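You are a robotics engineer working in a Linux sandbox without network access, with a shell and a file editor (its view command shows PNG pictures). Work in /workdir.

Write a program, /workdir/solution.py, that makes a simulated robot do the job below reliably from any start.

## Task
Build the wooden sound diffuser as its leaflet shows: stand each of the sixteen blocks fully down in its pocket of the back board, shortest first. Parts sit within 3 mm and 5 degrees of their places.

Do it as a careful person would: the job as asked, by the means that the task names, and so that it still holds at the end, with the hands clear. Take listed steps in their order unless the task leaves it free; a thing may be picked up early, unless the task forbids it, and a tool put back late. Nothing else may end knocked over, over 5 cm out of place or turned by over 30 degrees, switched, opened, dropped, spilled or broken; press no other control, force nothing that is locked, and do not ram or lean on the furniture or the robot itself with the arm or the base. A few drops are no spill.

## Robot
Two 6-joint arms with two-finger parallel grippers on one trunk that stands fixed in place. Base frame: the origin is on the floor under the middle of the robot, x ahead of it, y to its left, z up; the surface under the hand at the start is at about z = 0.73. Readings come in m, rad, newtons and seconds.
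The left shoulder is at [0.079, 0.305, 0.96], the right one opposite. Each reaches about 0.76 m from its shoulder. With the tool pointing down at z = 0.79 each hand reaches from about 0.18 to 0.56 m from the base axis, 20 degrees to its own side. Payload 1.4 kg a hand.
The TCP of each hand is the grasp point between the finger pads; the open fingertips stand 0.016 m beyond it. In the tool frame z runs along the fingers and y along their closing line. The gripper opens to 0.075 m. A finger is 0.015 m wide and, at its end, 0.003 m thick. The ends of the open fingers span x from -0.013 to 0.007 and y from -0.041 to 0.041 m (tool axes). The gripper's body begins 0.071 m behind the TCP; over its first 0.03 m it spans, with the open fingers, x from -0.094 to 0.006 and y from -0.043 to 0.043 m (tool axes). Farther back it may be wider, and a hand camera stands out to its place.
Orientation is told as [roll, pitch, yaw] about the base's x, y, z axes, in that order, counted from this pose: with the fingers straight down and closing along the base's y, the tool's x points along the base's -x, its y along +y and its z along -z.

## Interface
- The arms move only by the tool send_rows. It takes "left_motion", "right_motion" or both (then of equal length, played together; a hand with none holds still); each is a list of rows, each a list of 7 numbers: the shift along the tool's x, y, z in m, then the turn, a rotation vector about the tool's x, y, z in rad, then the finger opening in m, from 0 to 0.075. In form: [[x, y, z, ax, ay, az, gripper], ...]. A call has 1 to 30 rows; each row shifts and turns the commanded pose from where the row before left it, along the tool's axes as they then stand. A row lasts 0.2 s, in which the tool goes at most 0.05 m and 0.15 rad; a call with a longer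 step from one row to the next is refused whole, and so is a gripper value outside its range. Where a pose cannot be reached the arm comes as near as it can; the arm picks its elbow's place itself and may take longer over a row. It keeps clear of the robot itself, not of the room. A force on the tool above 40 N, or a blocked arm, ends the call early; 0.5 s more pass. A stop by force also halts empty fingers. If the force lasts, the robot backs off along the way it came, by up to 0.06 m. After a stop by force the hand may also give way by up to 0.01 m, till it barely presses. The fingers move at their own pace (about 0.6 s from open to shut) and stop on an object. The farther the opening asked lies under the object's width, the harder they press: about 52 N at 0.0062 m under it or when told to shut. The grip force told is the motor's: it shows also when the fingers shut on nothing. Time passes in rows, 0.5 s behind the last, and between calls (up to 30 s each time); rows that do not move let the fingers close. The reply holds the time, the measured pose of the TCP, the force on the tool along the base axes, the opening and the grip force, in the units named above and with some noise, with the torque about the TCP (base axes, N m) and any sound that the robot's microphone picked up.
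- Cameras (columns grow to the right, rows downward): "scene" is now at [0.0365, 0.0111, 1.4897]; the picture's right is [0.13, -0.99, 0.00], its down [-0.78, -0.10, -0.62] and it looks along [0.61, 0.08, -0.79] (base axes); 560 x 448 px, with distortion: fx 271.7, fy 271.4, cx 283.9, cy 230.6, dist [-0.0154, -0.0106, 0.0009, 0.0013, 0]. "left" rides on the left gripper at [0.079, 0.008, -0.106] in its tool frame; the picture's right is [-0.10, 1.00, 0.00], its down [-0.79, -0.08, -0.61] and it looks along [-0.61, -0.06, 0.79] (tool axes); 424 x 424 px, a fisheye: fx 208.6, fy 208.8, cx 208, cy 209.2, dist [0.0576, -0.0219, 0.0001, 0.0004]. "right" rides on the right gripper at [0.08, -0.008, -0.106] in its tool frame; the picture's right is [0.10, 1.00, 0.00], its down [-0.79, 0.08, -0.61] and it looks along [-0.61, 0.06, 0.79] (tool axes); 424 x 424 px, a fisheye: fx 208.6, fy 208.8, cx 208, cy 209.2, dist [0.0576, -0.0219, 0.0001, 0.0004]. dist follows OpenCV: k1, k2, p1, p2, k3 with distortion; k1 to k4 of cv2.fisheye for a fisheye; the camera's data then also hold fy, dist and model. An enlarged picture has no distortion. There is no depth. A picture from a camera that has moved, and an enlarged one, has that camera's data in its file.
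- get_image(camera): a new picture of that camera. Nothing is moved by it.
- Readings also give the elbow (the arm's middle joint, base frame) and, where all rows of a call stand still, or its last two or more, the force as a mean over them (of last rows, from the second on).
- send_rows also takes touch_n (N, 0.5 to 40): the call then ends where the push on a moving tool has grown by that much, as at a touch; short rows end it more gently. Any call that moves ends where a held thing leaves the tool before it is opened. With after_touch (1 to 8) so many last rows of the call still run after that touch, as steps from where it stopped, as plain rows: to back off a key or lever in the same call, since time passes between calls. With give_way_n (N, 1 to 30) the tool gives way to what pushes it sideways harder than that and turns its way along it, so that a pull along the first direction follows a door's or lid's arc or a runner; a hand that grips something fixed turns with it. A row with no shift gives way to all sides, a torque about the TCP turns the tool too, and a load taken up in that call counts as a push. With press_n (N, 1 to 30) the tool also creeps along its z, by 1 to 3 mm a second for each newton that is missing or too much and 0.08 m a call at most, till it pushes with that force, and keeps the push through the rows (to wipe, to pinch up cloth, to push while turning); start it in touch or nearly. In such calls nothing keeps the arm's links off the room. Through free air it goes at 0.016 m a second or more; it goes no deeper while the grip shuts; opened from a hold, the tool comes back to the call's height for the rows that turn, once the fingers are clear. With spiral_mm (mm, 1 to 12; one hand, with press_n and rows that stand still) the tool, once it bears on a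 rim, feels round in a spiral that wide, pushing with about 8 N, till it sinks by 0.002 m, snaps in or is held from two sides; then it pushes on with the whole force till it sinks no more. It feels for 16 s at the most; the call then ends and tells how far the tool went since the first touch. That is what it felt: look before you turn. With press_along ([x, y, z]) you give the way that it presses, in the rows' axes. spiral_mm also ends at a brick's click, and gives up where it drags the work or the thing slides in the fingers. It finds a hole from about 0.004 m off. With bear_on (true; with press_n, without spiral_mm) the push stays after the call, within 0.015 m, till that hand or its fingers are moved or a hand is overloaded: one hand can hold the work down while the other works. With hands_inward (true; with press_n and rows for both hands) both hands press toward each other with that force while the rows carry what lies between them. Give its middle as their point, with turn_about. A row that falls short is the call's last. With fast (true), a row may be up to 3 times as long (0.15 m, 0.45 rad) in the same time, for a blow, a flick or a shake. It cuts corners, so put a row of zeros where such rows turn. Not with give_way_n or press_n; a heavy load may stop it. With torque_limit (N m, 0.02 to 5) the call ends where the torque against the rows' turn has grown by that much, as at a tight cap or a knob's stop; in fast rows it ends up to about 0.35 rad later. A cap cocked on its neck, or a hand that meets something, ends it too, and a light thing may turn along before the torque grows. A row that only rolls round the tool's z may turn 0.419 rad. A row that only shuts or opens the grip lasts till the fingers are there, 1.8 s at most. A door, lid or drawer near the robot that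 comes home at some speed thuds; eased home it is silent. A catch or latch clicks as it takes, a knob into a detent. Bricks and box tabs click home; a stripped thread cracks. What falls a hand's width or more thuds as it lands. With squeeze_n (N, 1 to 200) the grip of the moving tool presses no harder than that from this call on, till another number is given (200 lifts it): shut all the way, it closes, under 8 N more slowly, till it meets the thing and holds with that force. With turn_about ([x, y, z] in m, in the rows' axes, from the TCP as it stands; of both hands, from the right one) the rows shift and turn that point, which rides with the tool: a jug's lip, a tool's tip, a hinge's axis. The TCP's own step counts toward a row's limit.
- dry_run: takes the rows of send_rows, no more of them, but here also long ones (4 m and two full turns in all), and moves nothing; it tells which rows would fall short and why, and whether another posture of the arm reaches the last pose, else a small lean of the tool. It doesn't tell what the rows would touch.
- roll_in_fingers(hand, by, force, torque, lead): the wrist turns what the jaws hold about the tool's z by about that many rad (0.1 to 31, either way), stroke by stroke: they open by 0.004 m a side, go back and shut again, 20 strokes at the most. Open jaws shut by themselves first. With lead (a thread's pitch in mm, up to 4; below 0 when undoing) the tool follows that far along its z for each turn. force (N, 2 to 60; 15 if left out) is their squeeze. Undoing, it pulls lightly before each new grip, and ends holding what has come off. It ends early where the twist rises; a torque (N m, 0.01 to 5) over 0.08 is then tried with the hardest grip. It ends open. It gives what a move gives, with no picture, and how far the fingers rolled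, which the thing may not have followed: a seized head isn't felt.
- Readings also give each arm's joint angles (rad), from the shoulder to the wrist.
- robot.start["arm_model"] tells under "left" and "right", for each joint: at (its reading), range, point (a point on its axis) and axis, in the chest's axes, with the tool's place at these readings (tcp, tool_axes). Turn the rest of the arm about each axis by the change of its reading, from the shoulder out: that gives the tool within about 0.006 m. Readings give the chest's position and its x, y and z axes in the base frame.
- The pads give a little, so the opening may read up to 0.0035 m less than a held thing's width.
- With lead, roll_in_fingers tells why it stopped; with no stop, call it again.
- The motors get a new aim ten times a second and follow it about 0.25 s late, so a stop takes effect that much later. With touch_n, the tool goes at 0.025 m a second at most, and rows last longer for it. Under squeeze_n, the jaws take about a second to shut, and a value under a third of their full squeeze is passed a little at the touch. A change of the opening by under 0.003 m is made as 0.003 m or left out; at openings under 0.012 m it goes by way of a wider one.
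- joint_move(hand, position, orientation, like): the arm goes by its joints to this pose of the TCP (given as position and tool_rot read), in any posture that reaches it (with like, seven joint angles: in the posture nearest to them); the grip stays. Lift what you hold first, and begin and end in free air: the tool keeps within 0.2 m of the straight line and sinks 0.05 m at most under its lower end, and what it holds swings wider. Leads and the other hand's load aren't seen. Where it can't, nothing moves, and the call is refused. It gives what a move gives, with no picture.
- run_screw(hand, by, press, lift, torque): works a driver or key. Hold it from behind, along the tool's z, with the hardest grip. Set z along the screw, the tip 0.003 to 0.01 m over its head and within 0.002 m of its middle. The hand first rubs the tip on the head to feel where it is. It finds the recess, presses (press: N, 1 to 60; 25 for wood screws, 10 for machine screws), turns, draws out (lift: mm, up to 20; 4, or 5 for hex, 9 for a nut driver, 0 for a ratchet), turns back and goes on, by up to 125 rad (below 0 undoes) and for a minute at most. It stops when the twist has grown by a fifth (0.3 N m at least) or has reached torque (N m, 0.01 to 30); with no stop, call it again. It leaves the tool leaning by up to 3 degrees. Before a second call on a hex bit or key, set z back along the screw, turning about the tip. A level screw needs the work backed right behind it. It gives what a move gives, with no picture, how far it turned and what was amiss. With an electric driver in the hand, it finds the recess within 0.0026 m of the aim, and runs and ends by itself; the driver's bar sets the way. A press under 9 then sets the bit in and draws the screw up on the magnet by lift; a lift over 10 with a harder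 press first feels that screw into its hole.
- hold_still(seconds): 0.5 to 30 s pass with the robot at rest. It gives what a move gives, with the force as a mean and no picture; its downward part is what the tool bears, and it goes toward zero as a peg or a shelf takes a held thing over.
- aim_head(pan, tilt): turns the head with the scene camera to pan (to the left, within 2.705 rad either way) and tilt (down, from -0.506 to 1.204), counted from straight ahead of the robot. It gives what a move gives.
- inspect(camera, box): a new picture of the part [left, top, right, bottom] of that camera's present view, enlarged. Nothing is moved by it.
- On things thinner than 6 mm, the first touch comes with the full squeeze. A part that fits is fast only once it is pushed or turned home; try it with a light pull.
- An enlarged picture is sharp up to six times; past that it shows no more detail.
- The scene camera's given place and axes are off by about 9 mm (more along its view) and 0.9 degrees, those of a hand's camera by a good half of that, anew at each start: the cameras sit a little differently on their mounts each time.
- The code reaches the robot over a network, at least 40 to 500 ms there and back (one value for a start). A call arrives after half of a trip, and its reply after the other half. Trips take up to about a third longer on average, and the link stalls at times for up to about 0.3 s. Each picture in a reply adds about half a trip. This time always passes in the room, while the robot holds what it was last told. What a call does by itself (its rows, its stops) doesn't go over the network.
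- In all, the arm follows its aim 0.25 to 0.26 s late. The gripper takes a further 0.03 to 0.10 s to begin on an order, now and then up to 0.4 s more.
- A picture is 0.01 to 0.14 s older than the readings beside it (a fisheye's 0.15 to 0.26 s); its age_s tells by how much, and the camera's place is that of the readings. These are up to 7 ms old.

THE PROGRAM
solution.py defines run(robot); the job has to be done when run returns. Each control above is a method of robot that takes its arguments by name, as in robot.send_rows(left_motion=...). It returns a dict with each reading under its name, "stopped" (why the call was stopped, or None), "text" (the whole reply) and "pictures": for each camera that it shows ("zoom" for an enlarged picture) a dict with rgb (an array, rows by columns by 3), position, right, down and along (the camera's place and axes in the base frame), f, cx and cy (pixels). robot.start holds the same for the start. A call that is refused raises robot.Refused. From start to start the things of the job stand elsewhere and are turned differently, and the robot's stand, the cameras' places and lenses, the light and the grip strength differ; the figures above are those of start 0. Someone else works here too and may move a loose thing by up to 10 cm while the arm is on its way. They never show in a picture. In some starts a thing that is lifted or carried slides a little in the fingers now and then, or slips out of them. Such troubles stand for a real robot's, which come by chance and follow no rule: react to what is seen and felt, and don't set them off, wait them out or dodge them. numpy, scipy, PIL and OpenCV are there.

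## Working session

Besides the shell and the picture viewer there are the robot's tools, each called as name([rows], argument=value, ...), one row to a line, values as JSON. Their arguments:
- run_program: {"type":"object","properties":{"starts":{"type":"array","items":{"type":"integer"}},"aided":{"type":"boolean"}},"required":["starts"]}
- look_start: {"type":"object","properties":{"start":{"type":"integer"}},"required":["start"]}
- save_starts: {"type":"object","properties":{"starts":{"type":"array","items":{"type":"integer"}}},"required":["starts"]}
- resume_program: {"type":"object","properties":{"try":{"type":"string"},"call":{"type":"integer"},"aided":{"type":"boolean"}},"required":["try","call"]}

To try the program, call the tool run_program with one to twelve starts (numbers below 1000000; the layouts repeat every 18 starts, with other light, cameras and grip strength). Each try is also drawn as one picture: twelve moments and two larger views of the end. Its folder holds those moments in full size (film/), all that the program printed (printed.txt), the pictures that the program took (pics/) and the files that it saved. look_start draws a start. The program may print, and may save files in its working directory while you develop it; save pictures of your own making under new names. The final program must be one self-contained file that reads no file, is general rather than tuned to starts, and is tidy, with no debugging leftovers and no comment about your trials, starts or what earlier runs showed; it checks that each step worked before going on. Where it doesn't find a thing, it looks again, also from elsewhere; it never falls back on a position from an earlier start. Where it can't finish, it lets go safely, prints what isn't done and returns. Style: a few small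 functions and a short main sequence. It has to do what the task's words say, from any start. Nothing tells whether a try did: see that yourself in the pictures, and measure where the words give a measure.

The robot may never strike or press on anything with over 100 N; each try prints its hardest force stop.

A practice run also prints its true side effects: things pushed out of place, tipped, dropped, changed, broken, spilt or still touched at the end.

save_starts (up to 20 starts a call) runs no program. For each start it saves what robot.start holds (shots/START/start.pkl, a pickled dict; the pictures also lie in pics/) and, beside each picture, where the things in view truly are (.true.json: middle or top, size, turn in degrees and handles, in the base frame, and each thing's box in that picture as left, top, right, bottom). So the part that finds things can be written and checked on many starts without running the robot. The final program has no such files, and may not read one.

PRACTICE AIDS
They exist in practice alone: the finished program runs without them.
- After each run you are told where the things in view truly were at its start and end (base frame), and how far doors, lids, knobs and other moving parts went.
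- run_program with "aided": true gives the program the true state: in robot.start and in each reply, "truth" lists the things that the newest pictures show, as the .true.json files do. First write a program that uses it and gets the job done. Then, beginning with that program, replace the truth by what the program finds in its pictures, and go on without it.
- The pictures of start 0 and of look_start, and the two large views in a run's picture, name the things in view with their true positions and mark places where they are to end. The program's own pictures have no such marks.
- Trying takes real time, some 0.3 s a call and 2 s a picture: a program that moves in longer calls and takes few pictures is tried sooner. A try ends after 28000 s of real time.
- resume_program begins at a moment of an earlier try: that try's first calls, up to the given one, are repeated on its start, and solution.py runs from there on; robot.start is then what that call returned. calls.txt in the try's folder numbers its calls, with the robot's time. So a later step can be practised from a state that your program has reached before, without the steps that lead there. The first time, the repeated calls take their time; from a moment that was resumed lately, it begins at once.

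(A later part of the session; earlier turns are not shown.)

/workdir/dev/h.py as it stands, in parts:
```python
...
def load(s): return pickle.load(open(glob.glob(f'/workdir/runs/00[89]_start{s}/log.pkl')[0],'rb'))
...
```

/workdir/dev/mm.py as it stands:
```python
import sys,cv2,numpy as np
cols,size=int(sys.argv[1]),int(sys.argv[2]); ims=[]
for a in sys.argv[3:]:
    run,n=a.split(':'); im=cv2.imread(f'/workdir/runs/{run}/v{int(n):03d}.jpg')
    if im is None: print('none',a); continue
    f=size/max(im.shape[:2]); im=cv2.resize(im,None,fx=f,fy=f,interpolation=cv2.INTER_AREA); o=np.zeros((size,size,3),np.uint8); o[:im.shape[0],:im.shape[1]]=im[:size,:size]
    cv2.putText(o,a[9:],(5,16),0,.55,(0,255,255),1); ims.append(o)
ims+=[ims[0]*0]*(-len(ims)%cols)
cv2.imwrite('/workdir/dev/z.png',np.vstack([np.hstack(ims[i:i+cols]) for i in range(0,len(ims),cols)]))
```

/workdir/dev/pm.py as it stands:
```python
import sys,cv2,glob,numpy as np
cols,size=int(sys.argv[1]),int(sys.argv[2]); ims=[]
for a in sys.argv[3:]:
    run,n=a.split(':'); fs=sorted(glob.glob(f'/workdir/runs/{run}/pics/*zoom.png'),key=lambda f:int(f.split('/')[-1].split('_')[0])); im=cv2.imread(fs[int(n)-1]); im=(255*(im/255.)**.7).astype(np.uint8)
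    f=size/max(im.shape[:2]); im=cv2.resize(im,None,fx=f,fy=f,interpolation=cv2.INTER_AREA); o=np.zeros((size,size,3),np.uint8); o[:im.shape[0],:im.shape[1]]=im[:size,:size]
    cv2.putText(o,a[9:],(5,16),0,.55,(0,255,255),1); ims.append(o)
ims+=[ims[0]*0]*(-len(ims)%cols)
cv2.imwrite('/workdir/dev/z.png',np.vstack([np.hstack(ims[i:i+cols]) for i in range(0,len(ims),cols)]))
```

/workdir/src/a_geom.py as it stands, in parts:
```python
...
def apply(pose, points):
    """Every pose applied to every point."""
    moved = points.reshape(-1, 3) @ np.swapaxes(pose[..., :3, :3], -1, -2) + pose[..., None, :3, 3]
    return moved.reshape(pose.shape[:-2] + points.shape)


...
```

run_program(starts=[107,94,96,99,105,90,92,109], aided=true)

```text
start 107: the program ran to its end; ended at 994 s after 612 calls; force stops 1, the hardest at 44 N; side effects: none; picture: runs/028_start107/film.png
truly, at the start (base frame, m): pale diffuser block middle [0.409, -0.206, 0.745], turned -84.0 degrees; pale diffuser block middle [0.329, 0.153, 0.745], turned -179.0 degrees; pale diffuser block middle [0.199, 0.214, 0.745], turned 0.0 degrees; pale diffuser block middle [0.49, -0.33, 0.745], turned 74.0 degrees; orange diffuser block middle [0.483, 0.036, 0.755], turned -155.0 degrees; orange diffuser block middle [0.255, -0.321, 0.755], turned 63.0 degrees; orange diffuser block middle [0.491, -0.26, 0.755], turned -137.0 degrees; orange diffuser block middle [0.493, 0.143, 0.755], turned 96.0 degrees; teal diffuser block middle [0.397, 0.13, 0.765], turned -98.0 degrees; teal diffuser block middle [0.356, -0.294, 0.765], turned 34.0 degrees; teal diffuser block middle [0.26, -0.235, 0.765], turned -5.0 degrees; teal diffuser block middle [0.456, 0.204, 0.765], turned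 -7.0 degrees; dark diffuser block middle [0.338, -0.216, 0.775], turned -96.0 degrees; dark diffuser block middle [0.483, -0.092, 0.775], turned 120.0 degrees; dark diffuser block middle [0.259, 0.134, 0.775], turned 170.0 degrees; dark diffuser block middle [0.483, -0.163, 0.775], turned -65.0 degrees
truly, at the end (base frame, m): pale diffuser block middle [0.343, 0.02, 0.76], turned 0.0 degrees; pale diffuser block middle [0.388, -0.114, 0.76], turned 180.0 degrees; pale diffuser block middle [0.298, -0.024, 0.76], turned -90.0 degrees; pale diffuser block middle [0.253, -0.069, 0.76], turned -90.0 degrees; orange diffuser block middle [0.387, -0.025, 0.77], turned 180.0 degrees; orange diffuser block middle [0.253, 0.021, 0.77], turned 90.0 degrees; orange diffuser block middle [0.342, -0.114, 0.77], turned -90.0 degrees; orange diffuser block middle [0.298, -0.069, 0.77], turned 90.0 degrees; teal diffuser block middle [0.298, 0.02, 0.78], turned -90.0 degrees; teal diffuser block middle [0.343, -0.024, 0.78], turned 180.0 degrees; teal diffuser block middle [0.388, -0.069, 0.78], turned 90.0 degrees; teal diffuser block middle [0.253, -0.114, 0.78], turned -90.0 degrees; dark diffuser block middle [0.343, -0.069, 0.79], turned 90.0 degrees; dark diffuser block middle [0.387, 0.02, 0.79], turned 90.0 degrees; dark diffuser block middle [0.253, -0.024, 0.79], turned 90.0 degrees; dark diffuser block middle [0.298, -0.114, 0.79], turned 0.0 degrees
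Trying anew: stopped in row 2 (right hand): the force on the tool passed its limit at 44 N (the readings are from after the stop); the commanded pose is now the measured one.
Trying anew: test drop.
Trying anew: stopped in row 6 (right hand): the held thing left the tool; the commanded pose is now the measured one.
All sixteen blocks are in their pockets.

start 94: the program ran to its end; ended at 887 s after 547 calls; force stops 0; side effects: none; picture: runs/028_start94/film.png
truly, at the start (base frame, m): pale diffuser block middle [0.344, -0.193, 0.745], turned -12.0 degrees; pale diffuser block middle [0.474, 0.177, 0.745], turned 137.0 degrees; pale diffuser block middle [0.315, 0.114, 0.745], turned -38.0 degrees; pale diffuser block middle [0.476, -0.212, 0.745], turned -31.0 degrees; orange diffuser block middle [0.383, 0.12, 0.755], turned -91.0 degrees; orange diffuser block middle [0.182, -0.228, 0.755], turned -156.0 degrees; orange diffuser block middle [0.185, -0.373, 0.755], turned 0.0 degrees; orange diffuser block middle [0.488, 0.011, 0.755], turned -90.0 degrees; teal diffuser block middle [0.477, -0.085, 0.765], turned 156.0 degrees; teal diffuser block middle [0.504, -0.301, 0.765], turned 82.0 degrees; teal diffuser block middle [0.253, -0.206, 0.765], turned -138.0 degrees; teal diffuser block middle [0.477, 0.094, 0.765], turned 132.0 degrees; dark diffuser block middle [0.248, -0.331, 0.775], turned 111.0 degrees; dark diffuser block middle [0.387, 0.185, 0.775], turned -88.0 degrees; dark diffuser block middle [0.234, 0.143, 0.775], turned -19.0 degrees; dark diffuser block middle [0.411, -0.264, 0.775], turned -179.0 degrees
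truly, at the end (base frame, m): pale diffuser block middle [0.298, -0.025, 0.76], turned -1.0 degrees; pale diffuser block middle [0.253, -0.07, 0.76], turned 0.0 degrees; pale diffuser block middle [0.387, -0.114, 0.76], turned -90.0 degrees; pale diffuser block middle [0.343, 0.02, 0.76], turned 0.0 degrees; orange diffuser block middle [0.387, -0.025, 0.77], turned -91.0 degrees; orange diffuser block middle [0.253, 0.02, 0.77], turned 91.0 degrees; orange diffuser block middle [0.185, -0.373, 0.755], turned 0.0 degrees; orange diffuser block middle [0.298, -0.069, 0.77], turned -180.0 degrees; teal diffuser block middle [0.477, -0.085, 0.765], turned 156.0 degrees; teal diffuser block middle [0.504, -0.301, 0.765], turned 82.0 degrees; teal diffuser block middle [0.324, -0.286, 0.765], turned 180.0 degrees; teal diffuser block middle [0.471, 0.177, 0.765], turned 149.0 degrees; dark diffuser block middle [0.378, -0.213, 0.75], turned -6.0 degrees; dark diffuser block middle [0.387, 0.185, 0.775], turned -88.0 degrees; dark diffuser block middle [0.234, 0.143, 0.775], turned -19.0 degrees; dark diffuser block middle [0.411, -0.264, 0.775], turned -179.0 degrees
Trying anew: test drop.
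Trying anew: test drop.
Trying anew: there is no room for the hand.
Trying anew: test drop.
Trying anew: test drop.
Not done: pockets still empty: orange 1, teal 4, dark 4

start 96: the program ran to its end; ended at 1451 s after 958 calls; force stops 0; side effects: none; picture: runs/028_start96/film.png
truly, at the start (base frame, m): pale diffuser block middle [0.45, -0.273, 0.745], turned -147.0 degrees; pale diffuser block middle [0.469, 0.2, 0.745], turned -80.0 degrees; pale diffuser block middle [0.283, 0.119, 0.745], turned 66.0 degrees; pale diffuser block middle [0.372, -0.305, 0.745], turned -65.0 degrees; orange diffuser block middle [0.307, 0.186, 0.755], turned 5.0 degrees; orange diffuser block middle [0.358, -0.208, 0.755], turned -90.0 degrees; orange diffuser block middle [0.241, -0.206, 0.755], turned 5.0 degrees; orange diffuser block middle [0.5, 0.12, 0.755], turned -126.0 degrees; teal diffuser block middle [0.537, 0.203, 0.765], turned 98.0 degrees; teal diffuser block middle [0.226, -0.295, 0.765], turned -60.0 degrees; teal diffuser block middle [0.297, -0.276, 0.765], turned 112.0 degrees; teal diffuser block middle [0.52, 0.002, 0.765], turned 22.0 degrees; dark diffuser block middle [0.465, -0.193, 0.775], turned 111.0 degrees; dark diffuser block middle [0.378, 0.193, 0.775], turned 26.0 degrees; dark diffuser block middle [0.428, 0.129, 0.775], turned 171.0 degrees; dark diffuser block middle [0.529, -0.274, 0.775], turned 56.0 degrees
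truly, at the end (base frame, m): pale diffuser block middle [0.303, -0.069, 0.76], turned -90.0 degrees; pale diffuser block middle [0.438, -0.114, 0.76], turned -90.0 degrees; pale diffuser block middle [0.347, -0.024, 0.76], turned 90.0 degrees; pale diffuser block middle [0.393, 0.02, 0.76], turned -90.0 degrees; orange diffuser block middle [0.303, 0.02, 0.77], turned 0.0 degrees; orange diffuser block middle [0.393, -0.114, 0.77], turned -180.0 degrees; orange diffuser block middle [0.348, -0.069, 0.77], turned 90.0 degrees; orange diffuser block middle [0.437, -0.024, 0.77], turned -90.0 degrees; teal diffuser block middle [0.348, 0.02, 0.78], turned -1.0 degrees; teal diffuser block middle [0.392, -0.024, 0.78], turned 90.0 degrees; teal diffuser block middle [0.303, -0.114, 0.78], turned 90.0 degrees; teal diffuser block middle [0.437, -0.069, 0.78], turned 90.0 degrees; dark diffuser block middle [0.348, -0.114, 0.79], turned 91.0 degrees; dark diffuser block middle [0.303, -0.024, 0.79], turned -90.0 degrees; dark diffuser block middle [0.393, -0.07, 0.79], turned -90.0 degrees; dark diffuser block middle [0.437, 0.021, 0.79], turned 90.0 degrees
Trying anew: test drop.
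Trying anew: test drop.
Trying anew: test drop.
Trying anew: stopped in row 7 (right hand): the held thing left the tool; the commanded pose is now the measured one.
Trying anew: the fingers do not get down beside the block.
Trying anew: the fingers do not get down beside the block.
Trying anew: the hand can't be lined up.
Trying anew: stopped in row 1 (left hand): the held thing left the tool; the commanded pose is now the measured one.
Trying anew: test drop.
Trying anew: test drop.
All sixteen blocks are in their pockets.

start 99: the program ran to its end; ended at 1099 s after 594 calls; force stops 0; side effects: none; picture: runs/028_start99/film.png
truly, at the start (base frame, m): pale diffuser block middle [0.629, -0.182, 0.745], turned 57.0 degrees; pale diffuser block middle [0.425, 0.113, 0.745], turned -79.0 degrees; pale diffuser block middle [0.336, 0.185, 0.745], turned 86.0 degrees; pale diffuser block middle [0.638, -0.107, 0.745], turned 40.0 degrees; orange diffuser block middle [0.318, 0.121, 0.755], turned 52.0 degrees; orange diffuser block middle [0.481, -0.291, 0.755], turned 84.0 degrees; orange diffuser block middle [0.542, -0.217, 0.755], turned -128.0 degrees; orange diffuser block middle [0.614, -0.021, 0.755], turned 3.0 degrees; teal diffuser block middle [0.487, 0.112, 0.765], turned -99.0 degrees; teal diffuser block middle [0.399, -0.216, 0.765], turned -173.0 degrees; teal diffuser block middle [0.4, -0.287, 0.765], turned -49.0 degrees; teal diffuser block middle [0.618, 0.071, 0.765], turned -172.0 degrees; dark diffuser block middle [0.466, -0.204, 0.775], turned -102.0 degrees; dark diffuser block middle [0.535, 0.202, 0.775], turned 13.0 degrees; dark diffuser block middle [0.405, 0.193, 0.775], turned 100.0 degrees; dark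 diffuser block middle [0.612, -0.305, 0.775], turned 87.0 degrees
truly, at the end (base frame, m): pale diffuser block middle [0.537, -0.114, 0.76], turned 90.0 degrees; pale diffuser block middle [0.448, -0.025, 0.76], turned -90.0 degrees; pale diffuser block middle [0.493, 0.02, 0.76], turned 90.0 degrees; pale diffuser block middle [0.403, -0.07, 0.76], turned 0.0 degrees; orange diffuser block middle [0.493, -0.114, 0.77], turned 0.0 degrees; orange diffuser block middle [0.403, 0.02, 0.77], turned 179.0 degrees; orange diffuser block middle [0.448, -0.069, 0.77], turned -90.0 degrees; orange diffuser block middle [0.538, -0.025, 0.77], turned 0.0 degrees; teal diffuser block middle [0.537, -0.07, 0.78], turned -90.0 degrees; teal diffuser block middle [0.493, -0.025, 0.78], turned -90.0 degrees; teal diffuser block middle [0.448, 0.02, 0.78], turned 0.0 degrees; teal diffuser block middle [0.403, -0.115, 0.78], turned 90.0 degrees; dark diffuser block middle [0.448, -0.114, 0.79], turned -90.0 degrees; dark diffuser block middle [0.403, -0.025, 0.79], turned -90.0 degrees; dark diffuser block middle [0.538, 0.02, 0.79], turned 180.0 degrees; dark diffuser block middle [0.493, -0.069, 0.79], turned 90.0 degrees
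Trying anew: test drop.
Trying anew: test drop.
Trying anew: test drop.
Trying anew: test drop.
All sixteen blocks are in their pockets.

start 105: the program ran to its end; ended at 1243 s after 815 calls; force stops 0; side effects: none; picture: runs/028_start105/film.png
truly, at the start (base frame, m): pale diffuser block middle [0.352, -0.144, 0.745], turned -82.0 degrees; pale diffuser block middle [0.359, 0.25, 0.745], turned -34.0 degrees; pale diffuser block middle [0.284, 0.226, 0.745], turned 117.0 degrees; pale diffuser block middle [0.233, -0.171, 0.745], turned 3.0 degrees; orange diffuser block middle [0.49, 0.244, 0.755], turned 33.0 degrees; orange diffuser block middle [0.386, -0.233, 0.755], turned 136.0 degrees; orange diffuser block middle [0.189, -0.258, 0.755], turned -10.0 degrees; orange diffuser block middle [0.473, 0.004, 0.755], turned 140.0 degrees; teal diffuser block middle [0.412, 0.169, 0.765], turned -30.0 degrees; teal diffuser block middle [0.491, -0.108, 0.765], turned 155.0 degrees; teal diffuser block middle [0.29, -0.227, 0.765], turned 87.0 degrees; teal diffuser block middle [0.491, 0.125, 0.765], turned 155.0 degrees; dark diffuser block middle [0.479, -0.189, 0.775], turned 49.0 degrees; dark diffuser block middle [0.333, 0.156, 0.775], turned 133.0 degrees; dark diffuser block middle [0.197, 0.182, 0.775], turned -25.0 degrees; dark diffuser block middle [0.482, -0.277, 0.775], turned 142.0 degrees
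truly, at the end (base frame, m): pale diffuser block middle [0.387, -0.064, 0.76], turned 180.0 degrees; pale diffuser block middle [0.297, 0.025, 0.76], turned -90.0 degrees; pale diffuser block middle [0.343, 0.07, 0.76], turned 90.0 degrees; pale diffuser block middle [0.253, -0.019, 0.76], turned -90.0 degrees; orange diffuser block middle [0.342, -0.065, 0.77], turned 90.0 degrees; orange diffuser block middle [0.253, 0.07, 0.77], turned -90.0 degrees; orange diffuser block middle [0.189, -0.258, 0.755], turned -10.0 degrees; orange diffuser block middle [0.387, 0.025, 0.77], turned -180.0 degrees; teal diffuser block middle [0.412, 0.169, 0.765], turned -30.0 degrees; teal diffuser block middle [0.491, -0.108, 0.765], turned 155.0 degrees; teal diffuser block middle [0.325, -0.217, 0.765], turned 119.0 degrees; teal diffuser block middle [0.491, 0.125, 0.765], turned 155.0 degrees; dark diffuser block middle [0.479, -0.189, 0.775], turned 49.0 degrees; dark diffuser block middle [0.333, 0.156, 0.775], turned 133.0 degrees; dark diffuser block middle [0.197, 0.182, 0.775], turned -25.0 degrees; dark diffuser block middle [0.482, -0.277, 0.775], turned 142.0 degrees
Trying anew: test drop.
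Trying anew: the block is no longer where it was.
Trying anew: the block is no longer where it was.
Trying anew: the block is no longer where it was.
Not done: pockets still empty: orange 1, teal 4, dark 4

start 90: the program ran to its end; ended at 1400 s after 799 calls; force stops 0; side effects: none; picture: runs/028_start90/film.png
truly, at the start (base frame, m): pale diffuser block middle [0.551, -0.213, 0.745], turned 97.0 degrees; pale diffuser block middle [0.586, -0.146, 0.745], turned -133.0 degrees; pale diffuser block middle [0.306, 0.13, 0.745], turned -100.0 degrees; pale diffuser block middle [0.592, -0.324, 0.745], turned 144.0 degrees; orange diffuser block middle [0.592, 0.196, 0.755], turned 45.0 degrees; orange diffuser block middle [0.454, -0.336, 0.755], turned 69.0 degrees; orange diffuser block middle [0.293, -0.2, 0.755], turned 63.0 degrees; orange diffuser block middle [0.327, 0.224, 0.755], turned -81.0 degrees; teal diffuser block middle [0.488, 0.133, 0.765], turned -56.0 degrees; teal diffuser block middle [0.46, -0.266, 0.765], turned -25.0 degrees; teal diffuser block middle [0.319, -0.296, 0.765], turned 146.0 degrees; teal diffuser block middle [0.494, 0.214, 0.765], turned 100.0 degrees; dark diffuser block middle [0.376, -0.213, 0.775], turned -95.0 degrees; dark diffuser block middle [0.562, 0.122, 0.775], turned -144.0 degrees; dark diffuser block middle [0.378, 0.118, 0.775], turned 22.0 degrees; dark diffuser block middle [0.574, 0.005, 0.775], turned -111.0 degrees
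truly, at the end (base frame, m): pale diffuser block middle [0.353, -0.069, 0.76], turned 0.0 degrees; pale diffuser block middle [0.442, 0.02, 0.76], turned -90.0 degrees; pale diffuser block middle [0.397, -0.024, 0.76], turned 0.0 degrees; pale diffuser block middle [0.487, -0.114, 0.76], turned -90.0 degrees; orange diffuser block middle [0.398, -0.069, 0.77], turned -90.0 degrees; orange diffuser block middle [0.443, -0.114, 0.77], turned 0.0 degrees; orange diffuser block middle [0.488, -0.024, 0.77], turned -90.0 degrees; orange diffuser block middle [0.353, 0.02, 0.77], turned -180.0 degrees; teal diffuser block middle [0.398, 0.02, 0.78], turned 180.0 degrees; teal diffuser block middle [0.443, -0.024, 0.78], turned 0.0 degrees; teal diffuser block middle [0.488, -0.069, 0.78], turned -90.0 degrees; teal diffuser block middle [0.353, -0.114, 0.78], turned 90.0 degrees; dark diffuser block middle [0.398, -0.114, 0.79], turned -90.0 degrees; dark diffuser block middle [0.353, -0.024, 0.79], turned -180.0 degrees; dark diffuser block middle [0.443, -0.069, 0.79], turned -90.0 degrees; dark diffuser block middle [0.487, 0.02, 0.79], turned -90.0 degrees
Trying anew: test drop.
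Trying anew: test drop.
Trying anew: test drop.
Trying anew: test drop.
Trying anew: test drop.
Trying anew: test drop.
Trying anew: test drop.
Trying anew: test drop.
All sixteen blocks are in their pockets.

start 92: the program ran to its end; ended at 945 s after 555 calls; force stops 0; side effects: none; picture: runs/028_start92/film.png
truly, at the start (base frame, m): pale diffuser block middle [0.576, -0.211, 0.745], turned 51.0 degrees; pale diffuser block middle [0.398, 0.113, 0.745], turned 101.0 degrees; pale diffuser block middle [0.587, 0.103, 0.745], turned -160.0 degrees; pale diffuser block middle [0.59, -0.318, 0.745], turned -164.0 degrees; orange diffuser block middle [0.476, 0.185, 0.755], turned -71.0 degrees; orange diffuser block middle [0.462, -0.213, 0.755], turned 164.0 degrees; orange diffuser block middle [0.326, -0.32, 0.755], turned 143.0 degrees; orange diffuser block middle [0.374, 0.205, 0.755], turned 32.0 degrees; teal diffuser block middle [0.581, 0.0, 0.765], turned 51.0 degrees; teal diffuser block middle [0.378, -0.228, 0.765], turned 175.0 degrees; teal diffuser block middle [0.298, -0.247, 0.765], turned -53.0 degrees; teal diffuser block middle [0.503, 0.112, 0.765], turned 3.0 degrees; dark diffuser block middle [0.429, -0.311, 0.775], turned -15.0 degrees; dark diffuser block middle [0.275, 0.12, 0.775], turned -173.0 degrees; dark diffuser block middle [0.266, 0.194, 0.775], turned 179.0 degrees; dark diffuser block middle [0.585, -0.085, 0.775], turned -91.0 degrees
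truly, at the end (base frame, m): pale diffuser block middle [0.487, -0.114, 0.76], turned 0.0 degrees; pale diffuser block middle [0.398, -0.025, 0.76], turned 90.0 degrees; pale diffuser block middle [0.443, 0.02, 0.76], turned 180.0 degrees; pale diffuser block middle [0.353, -0.069, 0.76], turned -90.0 degrees; orange diffuser block middle [0.487, -0.025, 0.77], turned 0.0 degrees; orange diffuser block middle [0.397, -0.069, 0.77], turned -90.0 degrees; orange diffuser block middle [0.443, -0.114, 0.77], turned 180.0 degrees; orange diffuser block middle [0.353, 0.02, 0.77], turned 0.0 degrees; teal diffuser block middle [0.443, -0.025, 0.78], turned 90.0 degrees; teal diffuser block middle [0.488, -0.07, 0.78], turned -90.0 degrees; teal diffuser block middle [0.352, -0.114, 0.78], turned 90.0 degrees; teal diffuser block middle [0.397, 0.02, 0.78], turned 0.0 degrees; dark diffuser block middle [0.443, -0.069, 0.79], turned -90.0 degrees; dark diffuser block middle [0.353, -0.025, 0.79], turned 90.0 degrees; dark diffuser block middle [0.488, 0.02, 0.79], turned 0.0 degrees; dark diffuser block middle [0.398, -0.114, 0.79], turned 0.0 degrees
Trying anew: test drop.
Trying anew: test drop.
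Trying anew: test drop.
All sixteen blocks are in their pockets.

start 109: the program ran to its end; ended at 2188 s after 1159 calls; force stops 0; side effects: none; picture: runs/028_start109/film.png
truly, at the start (base frame, m): pale diffuser block middle [0.568, -0.334, 0.745], turned 166.0 degrees; pale diffuser block middle [0.431, 0.109, 0.745], turned -92.0 degrees; pale diffuser block middle [0.412, 0.19, 0.745], turned 89.0 degrees; pale diffuser block middle [0.594, -0.21, 0.745], turned -98.0 degrees; orange diffuser block middle [0.592, 0.147, 0.755], turned -146.0 degrees; orange diffuser block middle [0.304, -0.29, 0.755], turned -137.0 degrees; orange diffuser block middle [0.519, -0.205, 0.755], turned 3.0 degrees; orange diffuser block middle [0.588, 0.033, 0.755], turned -59.0 degrees; teal diffuser block middle [0.456, -0.235, 0.765], turned -161.0 degrees; teal diffuser block middle [0.379, -0.21, 0.765], turned 20.0 degrees; teal diffuser block middle [0.293, -0.212, 0.765], turned -73.0 degrees; teal diffuser block middle [0.302, 0.122, 0.765], turned 1.0 degrees; dark diffuser block middle [0.422, -0.32, 0.775], turned 14.0 degrees; dark diffuser block middle [0.362, 0.126, 0.775], turned 78.0 degrees; dark diffuser block middle [0.493, 0.133, 0.775], turned 8.0 degrees; dark diffuser block middle [0.567, -0.086, 0.775], turned -100.0 degrees
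truly, at the end (base frame, m): 
anew: the fingers do not get down beside the block.
Trying anew: the fingers do not get down beside the block.
Trying anew: the fingers do not get down beside the block.
Trying anew: the fingers do not get down beside the block.
Trying anew: the fingers do not get down beside the block.
Trying anew: the fingers do not get down beside the block.
Trying anew: the fingers do not get down beside the block.
Trying anew: the fingers do not get down beside the block.
Trying anew: the fingers do not get down beside the block.
Trying anew: the fingers do not get down beside the block.
Trying anew: the block turns between the fingers.
Trying anew: stopped in row 7 (right hand): the held thing left the tool; the commanded pose is now the measured one.
Trying anew: the fingers do not get down beside the block.
Trying anew: the fingers do not get down beside the block.
Trying anew: the fingers do not get down beside the block.
Trying anew: the fingers do not get down beside the block.
Trying anew: the fingers do not get down beside the block.
Trying anew: the fingers do not get down beside the block.
Trying anew: the fingers do not get down beside the block.
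Trying anew: the fingers do not get down beside the block.
Trying anew: the fingers do not get down beside the block.
Trying anew: the fingers do not get down beside the block.
Trying anew: the fingers do not get down beside the block.
Trying anew: the fingers do not get down beside the block.
Trying anew: the fingers do not get down beside the block.
Trying anew: the fingers do not get down beside the block.
Trying anew: the fingers do not get down beside the block.
Trying anew: the fingers do not get down beside the block.
Trying anew: the fingers do not get down beside the block.
Trying anew: the fingers do not get down beside the block.
Trying anew: the fingers do not get down beside the block.
Trying anew: the fingers do not get down beside the block.
Trying anew: the fingers do not get down beside the block.
Trying anew: the fingers do not get down beside the block.
Trying anew: the fingers do not get down beside the block.
Trying anew: the fingers do not get down beside the block.
Trying anew: the fingers do not get down beside the block.
Trying anew: the fingers do not get down beside the block.
Trying anew: the fingers do not get down beside the block.
Trying anew: the fingers do not get down beside the block.
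Trying anew: the fingers do not get down beside the block.
Not done: pockets still empty: dark 1
```

```bash
cd /workdir; F='look\|travel\|hover\|force\|held\|trim\|margin\|gap\|review\|PUSHED\| in \[\|confirm'; echo == 94; dev/lg 028_start94 "$F" | cut -c1-170 | tail -48
```

```text
== 94
556 p126 MOVE orange right 12 2.6 [0.19 -0.23 0.75] lean -25 [0.26 0.02]
560 p127 REPLANNED inf
560 p127 MISHAP there is no room for the hand
564 p129 survey 6 10 {} 
564 p129 MOVE dark right None 7.5 [0.26 -0.34 0.77] lean 15 [0.49 -0.21]
584 p132 MISHAP test drop
591 p134 fits scene [(0.82, True)]
591 p134 FOUND dark [0.39 -0.22 0.75] [-0. 1. -0.]
591 p134 survey 6 10 {} 
591 p134 MOVE orange right 12 4.1 [0.19 -0.23 0.75] lean -25 [0.26 0.02]
597 p135 REPLANNED 4.65427237676517
613 p138 MISHAP test drop
622 p141 fits scene [(0.85, True), (0.85, True)]
622 p141 FOUND orange [0.25 -0.01 0.78] [-0. 1. -0.]
622 p141 survey 6 10 {} 
622 p141 MOVE orange right None 3.8 [0.25 -0.01 0.78] lean -40 [0.26 -0.31]
651 p146 MISS [-0. 0.04 -0. -0.04 -0. 0.]
651 p146 set down [-0.5 1.6 0.3 -0.3 -0.1 0.2]
662 p148 survey 6 10 {} 
662 p148 MOVE orange right 12 1.0 [0.26 -0.31 0.76] lean 3 [0.26 0.02]
709 p158 survey 7 9 {} 
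709 p158 LOST orange [0.2 -0.38 0.75]
709 p160 fits scene []
715 p164 fits left [(0.35, False), (0.38, False), (0.41, False), (0.42, False), (0.62, False), (0.67, False)]
726 p173 fits right [(0.59, False), (0.6, False), (0.62, False), (0.74, True), (0.78, False), (0.78, False)]
735 p175 SECOND [0.2 -0.38 0.76] [-0. 0. 1.] 0.74 -> 0.81 0.88 moved 2 1
735 p175 FOUND orange [0.2 -0.38 0.75] [0. 0. 1.]
738 p175 survey 7 9 {} 
738 p175 LOST orange [0.2 -0.38 0.75]
738 p177 fits scene []
742 p180 fits left [(0.43, False), (0.46, False), (0.67, False), (0.67, False)]
753 p189 fits right [(0.75, False), (0.77, True), (0.78, False), (0.78, False), (0.78, False), (0.78, False)]
763 p191 SECOND [0.2 -0.38 0.76] [-0. 0. 1.] 0.77 -> 0.84 0.88 moved 2 1
763 p191 FOUND orange [0.2 -0.38 0.76] [0. 0. 1.]
766 p191 survey 7 9 {} 
766 p191 LOST orange [0.2 -0.38 0.76]
766 p193 fits scene []
771 p196 fits left [(0.39, False), (0.47, False), (0.71, False), (0.72, False)]
781 p205 fits right [(0.65, False), (0.74, False), (0.78, False), (0.78, False), (0.83, False), (0.83, False)]
793 p214 fits left [(0.87, False), (0.87, False), (0.87, False), (0.9, False), (0.9, False), (0.9, False)]
807 p223 fits right [(0.74, False), (0.74, False), (0.74, False), (0.74, False), (0.77, False), (0.81, False)]
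821 p232 fits left [(0.24, False), (0.35, False), (0.4, False), (0.4, False)]
831 p241 fits right [(0.39, False), (0.4, False), (0.4, False), (0.41, False), (0.42, False), (0.45, False)]
844 p250 fits left [(0.33, False), (0.35, False), (0.35, False), (0.37, False), (0.48, False), (0.48, False)]
856 p259 fits right [(0.4, False), (0.44, False), (0.46, False), (0.48, False), (0.5, False), (0.53, False)]
868 p263 fits left [(0.18, False), (0.19, False), (0.22, False), (0.27, False), (0.31, False), (0.31, False)]
876 p272 fits right [(0.82, False), (0.82, False), (0.82, False), (0.85, False), (0.85, False), (0.85, False)]
887 p272 survey 7 8 {1: np.int64(1)} 
```

```bash
cd /workdir; F='look\|travel\|hover\|force\|held\|trim\|margin\|gap\|review\|PUSHED\| in \[\|confirm'; echo == 105; dev/lg 028_start105 "$F" | cut -c1-150 | grep -v 'fits' | tail -45; echo == 107;  dev/lg 028_start107 | grep -B9 -A3 'passed its' | cut -c1-200
```

```text
== 105
137 p37 set down [0.3 0.5 -0.8 -0.1 -0.1 0.1]
149 p39 survey 0 16 {} 
149 p39 MOVE pale right 14 0.9 [0.24 -0.16 0.74] lean 10 [0.26 -0.01]
187 p45 SHORT right hand out of reach, approached as far as the arm can: row 5 (row 5: the arm would meet the robot's body; short by 0.003 m and 0.0 r
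193 p47 RESET [-0.2 0.1 0. 0. 0. -0.]
199 p49 survey 1 15 {} 
199 p49 MOVE pale right 3 0.9 [0.35 -0.15 0.74] lean 20 [0.39 -0.05]
244 p59 survey 2 14 {} 
244 p59 MOVE pale left 9 1.3 [0.36 0.26 0.74] lean 10 [0.3 0.04]
285 p69 survey 3 13 {} 
285 p69 MOVE pale left 4 2.5 [0.28 0.24 0.74] lean 20 [0.34 0.08]
329 p79 survey 4 12 {} 
329 p79 MOVE orange left 7 0.8 [0.49 0.26 0.75] lean 15 [0.35 -0.05]
376 p89 survey 5 11 {} 
376 p89 MOVE orange left 1 0.8 [0.48 0.02 0.75] lean 15 [0.39 0.04]
426 p99 survey 6 10 {} 
426 p99 MOVE orange right 12 0.8 [0.39 -0.22 0.76] lean 20 [0.25 0.08]
471 p109 survey 7 9 {} 
471 p109 MOVE teal right None 2.6 [0.29 -0.22 0.76] lean 10 [0.33 -0.21]
494 p114 set down [-0.1 -1.4 -1.1 -0.1 -0.2 -0.1]
504 p116 survey 7 9 {} 
504 p116 MOVE orange right 10 1.8 [0.19 -0.25 0.75] lean -15 [0.3 -0.01]
510 p118 doubt orange [0.19 -0.25 0.75] 0.41 0.75
510 p118 LOST orange [0.19 -0.25 0.75]
510 p118 MISHAP the block is no longer where it was
542 p132 SECOND [0.19 -0.25 0.76] [-0. 0. 1.] 0.82 -> 0.90 0.88 moved 4 1
542 p132 FOUND orange [0.19 -0.25 0.76] [-0. -0. 1.]
546 p132 survey 7 9 {} 
546 p132 MOVE orange right 10 3.3 [0.19 -0.25 0.76] lean -15 [0.3 -0.01]
552 p134 doubt orange [0.19 -0.25 0.76] 0.34 0.66
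552 p134 LOST orange [0.19 -0.25 0.76]
552 p134 MISHAP the block is no longer where it was
584 p149 SECOND [0.19 -0.25 0.76] [0. 0. 1.] 0.82 -> 0.87 1.00 moved 5 1
584 p149 FOUND orange [0.19 -0.26 0.76] [0. 0. 1.]
588 p149 survey 7 9 {} 
588 p149 MOVE orange right 10 4.8 [0.19 -0.26 0.76] lean -15 [0.3 -0.01]
594 p151 doubt orange [0.19 -0.25 0.75] 0.41 0.66
594 p151 LOST orange [0.19 -0.25 0.75]
594 p151 MISHAP the block is no longer where it was
756 p243 survey 7 8 {1: np.int64(1)} 
907 p335 survey 7 8 {1: np.int64(1)} 
1030 p412 SECOND [0.34 0.02 0.78] [0.13 0.97 0.21] 0.68 -> 0.29 0.97 moved 6 False
1032 p414 SECOND [0.34 0.02 0.78] [0.13 0.97 0.21] 0.68 -> 0.28 0.94 moved 6 False
1079 p441 survey 7 8 {1: np.int64(1)} 
1243 p542 survey 7 8 {1: np.int64(1)} 
== 107
147 p42 trim 1 [-0.11 0.14 3.65]
148 p42 hover [1.8 0.9 2.9 0.5 -0.4 -0.2] landed [1.7 0.6 -1.6] [-1.6]
151 p42 force [-2.9, -1.3, 11.9] j2 0.49
151 p42 PUSHED [2.1 1.1 -7.4 0.4 -0.4 -0.3]
153 p42 force [-5.9, -1.8, 18.2] j2 0.49
153 p42 PUSHED [2.2 1.4 -7.6 0.2 -0.6 -0.1]
153 p43 held kept 0.50 [0.3 0.6 -0.] slid 1.00 [2.8 7.9 -1.8] SLID
153 p43 in [4.2 1.5 -15.8 0.2 -2.4 -0.2]
155 p43 RESET [-0.2 -0. -0.1 0. -0. -0.]
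155 p43 MISHAP stopped in row 2 (right hand): the force on the tool passed its limit at 44 N (the readings are from after the stop); the commanded pose is now the measured one
155 p43 travel right lifts [90.22 46.06 0. 0. 0.] tries 1 lack -15.0
161 p45 review ['4:0.83/0.62/0.1']
161 p47 fits scene [(0.41, False), (0.55, False), (0.69, False), (0.88, True), (0.88, True)]
```

```bash
cd /workdir; F='look\|travel\|hover\|force\|held\|trim\|gap\|review\|PUSHED\| in \[\|confirm\|fits'; dev/lg 028_start109 "$F" | cut -c1-150 | grep -n 'MISHAP\|FOUND\|MOVE dark\|LOST\|margin' | sed -n '14,75p' | cut -c1-130; grep -n -A0 '^ *[0-9]*' runs/028_start107/calls.txt | awk -F'[ \t]+' '{print}' | sed -n '88,104p' | cut -c1-260; python dev/mm.py 3 480 028_start105:118 028_start105:134 028_start105:151
```

```text
42:539 p117 FOUND orange [0.49 -0.01 0.77] [0.76 0.01 0.65]
46:562 p119 margin 0.008 at grasp [-1.8 -37.3 -15.5 4.4 0. 1.5]
47:562 p119 MISHAP the fingers do not get down beside the block
50:569 p121 LOST dark [0.53 0.13 0.77]
51:569 p123 FOUND dark [0.49 0.1 0.76] [0.17 0.94 0.3]
55:592 p126 margin 0.012 at grasp [0.3 -0. 0.2 0.2 -0.1 -0.1]
58:624 p131 MOVE dark left None 1.4 [0.49 0.1 0.76] lean -55 [0.56 0.16]
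59:635 p133 margin 0.016 at grasp [0.7 -2.2 -0.3 0.3 -0. 0.1]
60:646 p134 MISHAP test drop
61:656 p137 FOUND dark [0.53 0.1 0.76] [0.94 0.16 0.31]
63:656 p137 MOVE dark left None 1.3 [0.53 0.1 0.76] lean -55 [0.56 0.16]
66:672 p139 margin 0.016 at grasp [-1.1 0.1 -1.4 0. -0.2 -0.2]
70:713 p146 margin 0.016 at grasp [-0.1 -2.2 0.4 0.6 0.3 0.1]
73:756 p156 margin 0.016 at grasp [0. -2.3 5.6 -0. 0.3 0.1]
76:808 p166 margin 0.016 at grasp [-0.6 -2.4 4.8 0.4 0.2 0.2]
79:852 p176 margin 0.016 at grasp [0.4 -0.2 2.6 0.1 0. -0.1]
80:861 p177 MISHAP test drop
81:871 p179 FOUND teal [0.34 -0.22 0.75] [0. 1. -0.]
84:885 p181 margin 0.016 at grasp [-2.7 0.3 -3.5 -0.5 0.3 0.2]
89:943 p191 margin 0.016 at grasp [8.3 -3.4 6.2 0.1 1.2 0.3]
90:943 p191 MISHAP the fingers do not get down beside the block
96:965 p195 margin 0.016 at grasp [4. -5.5 7. 0.6 0.7 0.6]
97:965 p195 MISHAP the fingers do not get down beside the block
103:987 p199 margin 0.016 at grasp [5.3 -5.6 7.3 0.4 0.6 0.]
104:987 p199 MISHAP the fingers do not get down beside the block
110:1009 p203 margin 0.016 at grasp [4.9 -1.7 7.6 -0.2 0.5 0.3]
111:1009 p203 MISHAP the fingers do not get down beside the block
116:1031 p207 margin 0.016 at grasp [4. -5.5 7. 0.1 0.6 0.6]
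117:1031 p207 MISHAP the fingers do not get down beside the block
123:1053 p211 margin 0.016 at grasp [5.7 -0.8 8. -0.6 0.6 0.4]
124:1053 p211 MISHAP the fingers do not get down beside the block
130:1075 p215 margin 0.016 at grasp [6.6 -0.8 6.5 -0.2 0.8 0.1]
131:1075 p215 MISHAP the fingers do not get down beside the block
137:1097 p219 margin 0.016 at grasp [5.8 -0.7 7.8 -0.4 0.7 -0.9]
138:1097 p219 MISHAP the fingers do not get down beside the block
144:1120 p223 margin 0.016 at grasp [4.2 -3.5 8.5 0. 0.5 -0.7]
145:1120 p223 MISHAP the fingers do not get down beside the block
151:1142 p227 margin 0.016 at grasp [4. -0.2 8.2 -0.6 0.7 0.3]
152:1142 p227 MISHAP the fingers do not get down beside the block
158:1164 p231 margin 0.016 at grasp [4.3 -1.6 8.3 -0.3 0.9 -0.2]
159:1164 p231 MISHAP the fingers do not get down beside the block
162:1186 p235 margin 0.004 at grasp [2.4 -1.9 -2.7 -0.1 1.3 -0.2]
168:1228 p242 margin 0.016 at grasp [-5.5 -1.4 -2.5 -0.2 0. -0.6]
170:1268 p250 MOVE dark left 13 0.8 [0.37 0.13 0.77] lean 15 [0.36 -0.02]
171:1278 p252 margin 0.016 at grasp [-0.1 0.3 1.8 0. 0.2 -0.]
173:1318 p260 MOVE dark right 6 0.9 [0.42 -0.32 0.77] lean 15 [0.45 -0.07]
174:1329 p262 margin 0.016 at grasp [-0.8 2.2 1.1 -0.3 -0.3 0.1]
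176:1371 p270 MOVE dark left 0 1.0 [0.56 0.16 0.77] lean 25 [0.5 0.02]
177:1382 p272 margin 0.016 at grasp [-1.4 -2. -0.3 0.3 -0.3 0.1]
179:1423 p280 MOVE dark right 11 1.3 [0.57 -0.09 0.77] lean 30 [0.4 -0.11]
180:1436 p282 margin 0.016 at grasp [-3.3 1.5 -0.8 -0.5 -0.3 0.5]
182:1467 p286 MISHAP the block turns between the fingers
185:1489 p290 MOVE dark right 11 1.6 [0.37 -0.25 0.78] lean -5 [0.4 -0.11]
186:1499 p292 margin 0.016 at grasp [-1.6 -0.1 0.9 -0.1 -0.1 -0.1]
188:1514 p296 FOUND dark [0.41 -0.19 0.75] [-0. 1. -0.]
190:1514 p296 MOVE dark right None 3.3 [0.41 -0.19 0.75] lean -55 [0.56 -0.3]
193:1532 p298 margin 0.016 at grasp [-3.5 3.5 -4.5 -0.5 0.4 -0.3]
196:1563 p303 MOVE dark right 11 1.7 [0.57 -0.28 0.78] lean 15 [0.4 -0.11]
198:1578 p305 margin 0.016 at grasp [-6.6 6.7 -15.6 0.1 -0.5 -0.4]
199:1578 p305 MISHAP the fingers do not get down beside the block
201:1583 p307 MOVE dark right 11 1.7 [0.57 -0.28 0.77] lean 15 [0.4 -0.11]
205:1598 p309 margin 0.016 at grasp [1.8 1.6 -18.3 -0.9 -0.5 -0.2]
88:88 146.6 s send_rows
89:89 148.4 s send_rows
90:90 150.6 s send_rows
91:91 152.7 s send_rows
92:92 152.8 s inspect
93:93 153.8 s send_rows
94:94 154.6 s joint_move
95:95 156.9 s send_rows
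96:96 160.8 s send_rows
97:97 160.9 s inspect
98:98 161.2 s inspect
99:99 165.1 s inspect
100:100 166.2 s inspect
101:101 174.1 s send_rows
102:102 174.2 s inspect
103:103 176.0 s send_rows
104:104 176.1 s inspect
```

View /workdir/dev/z.png

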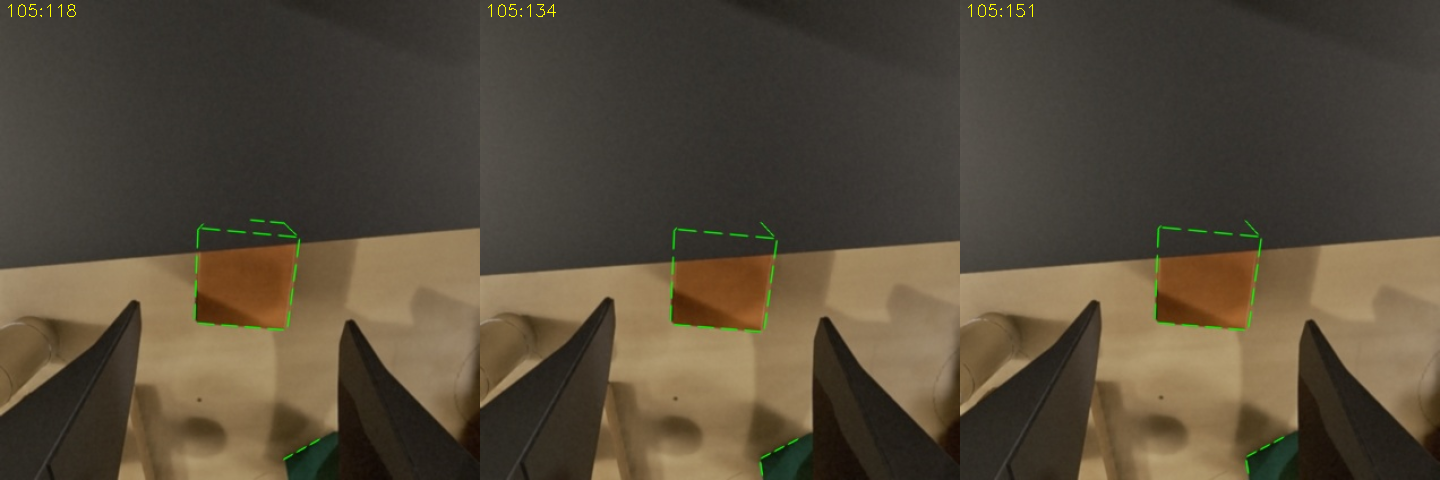

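```bash
cd /workdir/dev; cat > t9.py <<'EOF'
from h import *
import re
TC=pickle.load(open('truecam.pkl','rb'))
for d in sorted(glob.glob('../runs/02[1-8]_start*')):
    fs=sorted(glob.glob(d+'/st_m*.pkl'),key=lambda f:int(re.findall(r'st_m(\d+)',f)[0]))
    if not fs: continue
    s=int(d.split('start')[1]); B=TC[s%18][1]; out=[]
    for f in (fs[0],fs[-1])[:len(fs)]:
        S=pickle.load(open(f,'rb')); Wb=S['world']['board']; T=Wb@inv(B)
        off=[(apply(T,np.array((.18,y,.758)))-(.18,y,.758))[:2]*1e3 for y in (.2,-.28)]
        out.append('%s L %s R %s'%(re.findall(r'st_m(\d+)',f)[0],*[(a['errors'][6:]*1e3).round(0) for a in S['arms']]))
    print(d[8:],'true',off[0].round(0),off[1].round(0),' | '.join(out))
EOF
python t9.py | sed 's/  */ /g; s/\[ /[/g'
```

```text
021_start43 true [-6. 19.] [-7. 19.] 13 L [-24. 16. 3.] R [-5. 16. 2.]
021_start49 true [-6. -4.] [-6. -4.] 63 L [-9. -3. 1.] R [12. 0. 4.]
022_start54 true [12. 20.] [6. 20.] 53 L [11. 23. 6.] R [24. 15. -9.] | 59 L [11. 23. 6.] R [21. 17. -5.]
022_start56 true [-9. -13.] [-17. -13.] 43 L [13. -9. -4.] R [-9. -10. -1.]
022_start57 true [-15. -6.] [-11. -6.] 150 L [-22. -9. 8.] R [-19. -3. 3.]
022_start59 true [-6. 5.] [-4. 5.] 49 L [3. 11. -0.] R [-17. 0. 5.]
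022_start60 true [1. -8.] [4. -8.] 64 L [4. -4. 10.] R [20. -15. -1.]
022_start62 true [-4. -3.] [-9. -3.] 150 L [2. -1. 1.] R [-11. 2. 5.]
022_start64 true [11. -6.] [8. -6.] 158 L [13. -6. 7.] R [5. -5. 2.]
022_start65 true [10. 5.] [9. 5.] 62 L [7. 8. 6.] R [21. 0. 5.] | 189 L [-1. 3. 4.] R [20. -3. 9.]
023_start72 true [-2. -9.] [4. -9.] 47 L [-6. -10. 5.] R [19. -10. -12.] | 55 L [-4. -11. -0.] R [17. 7. -5.]
023_start76 true [-111. -396.] [369. 84.] 66 L [18. -9. 5.] R [-4. -8. 6.]
023_start78 true [-74. -429.] [406. 48.] 14 L [-16. 19. 8.] R [-6. 7. 11.] | 76 L [-19. 17. 4.] R [-0. 2. 6.]
023_start81 true [-10. -5.] [-11. -5.] 29 L [1. -0. 7.] R [2. -6. 2.] | 107 L [-4. -4. 2.] R [5. -7. -3.]
023_start84 true [-15. -5.] [-9. -5.] 13 L [-0. -1. 11.] R [-5. -9. 2.] | 192 L [2. -7. 4.] R [-5. -7. 2.]
023_start87 true [3. -4.] [2. -4.] 35 L [13. 1. 10.] R [-12. -5. 12.]Traceback (most recent call last):
  File "/workdir/dev/t9.py", line 9, in <module>
    S=pickle.load(open(f,'rb')); Wb=S['world']['board']; T=Wb@inv(B)
EOFError: Ran out of input
```

```bash
cd /workdir; python dev/pm.py 3 520 028_start105:6 028_start94:6 028_start109:6; grep -h SHORT runs/02*/dbg.txt | cut -c1-220 | sort | uniq | head -30
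```

```text
158 p52 SHORT right hand out of reach, approached as far as the arm can: row 5 (row 5: the arm would meet the robot's body; short by 0.004 m and 0.0 rad)
187 p45 SHORT right hand out of reach, approached as far as the arm can: row 5 (row 5: the arm would meet the robot's body; short by 0.003 m and 0.0 rad)
238 p54 SHORT 0 rad)
434 p100 SHORT right hand out of reach, approached as far as the arm can: row 8 (row 8: the arm would meet the robot's body; short by 0.005 m and 0.017 rad)
470 p94 SHORT right hand out of reach, approached as far as the arm can: row 6 (row 6: the arm would meet the robot's body; short by 0.0 m and 0.122 rad)
575 p125 SHORT right hand out of reach, approached as far as the arm can: row 7 (row 7: the arm would meet the robot's body; short by 0.007 m and 0.017 rad)
96 p28 SHORT right hand out of reach, approached as far as the arm can: row 6 (row 6: the arm would meet the robot's body; short by 0.003 m and 0.0 rad)
```

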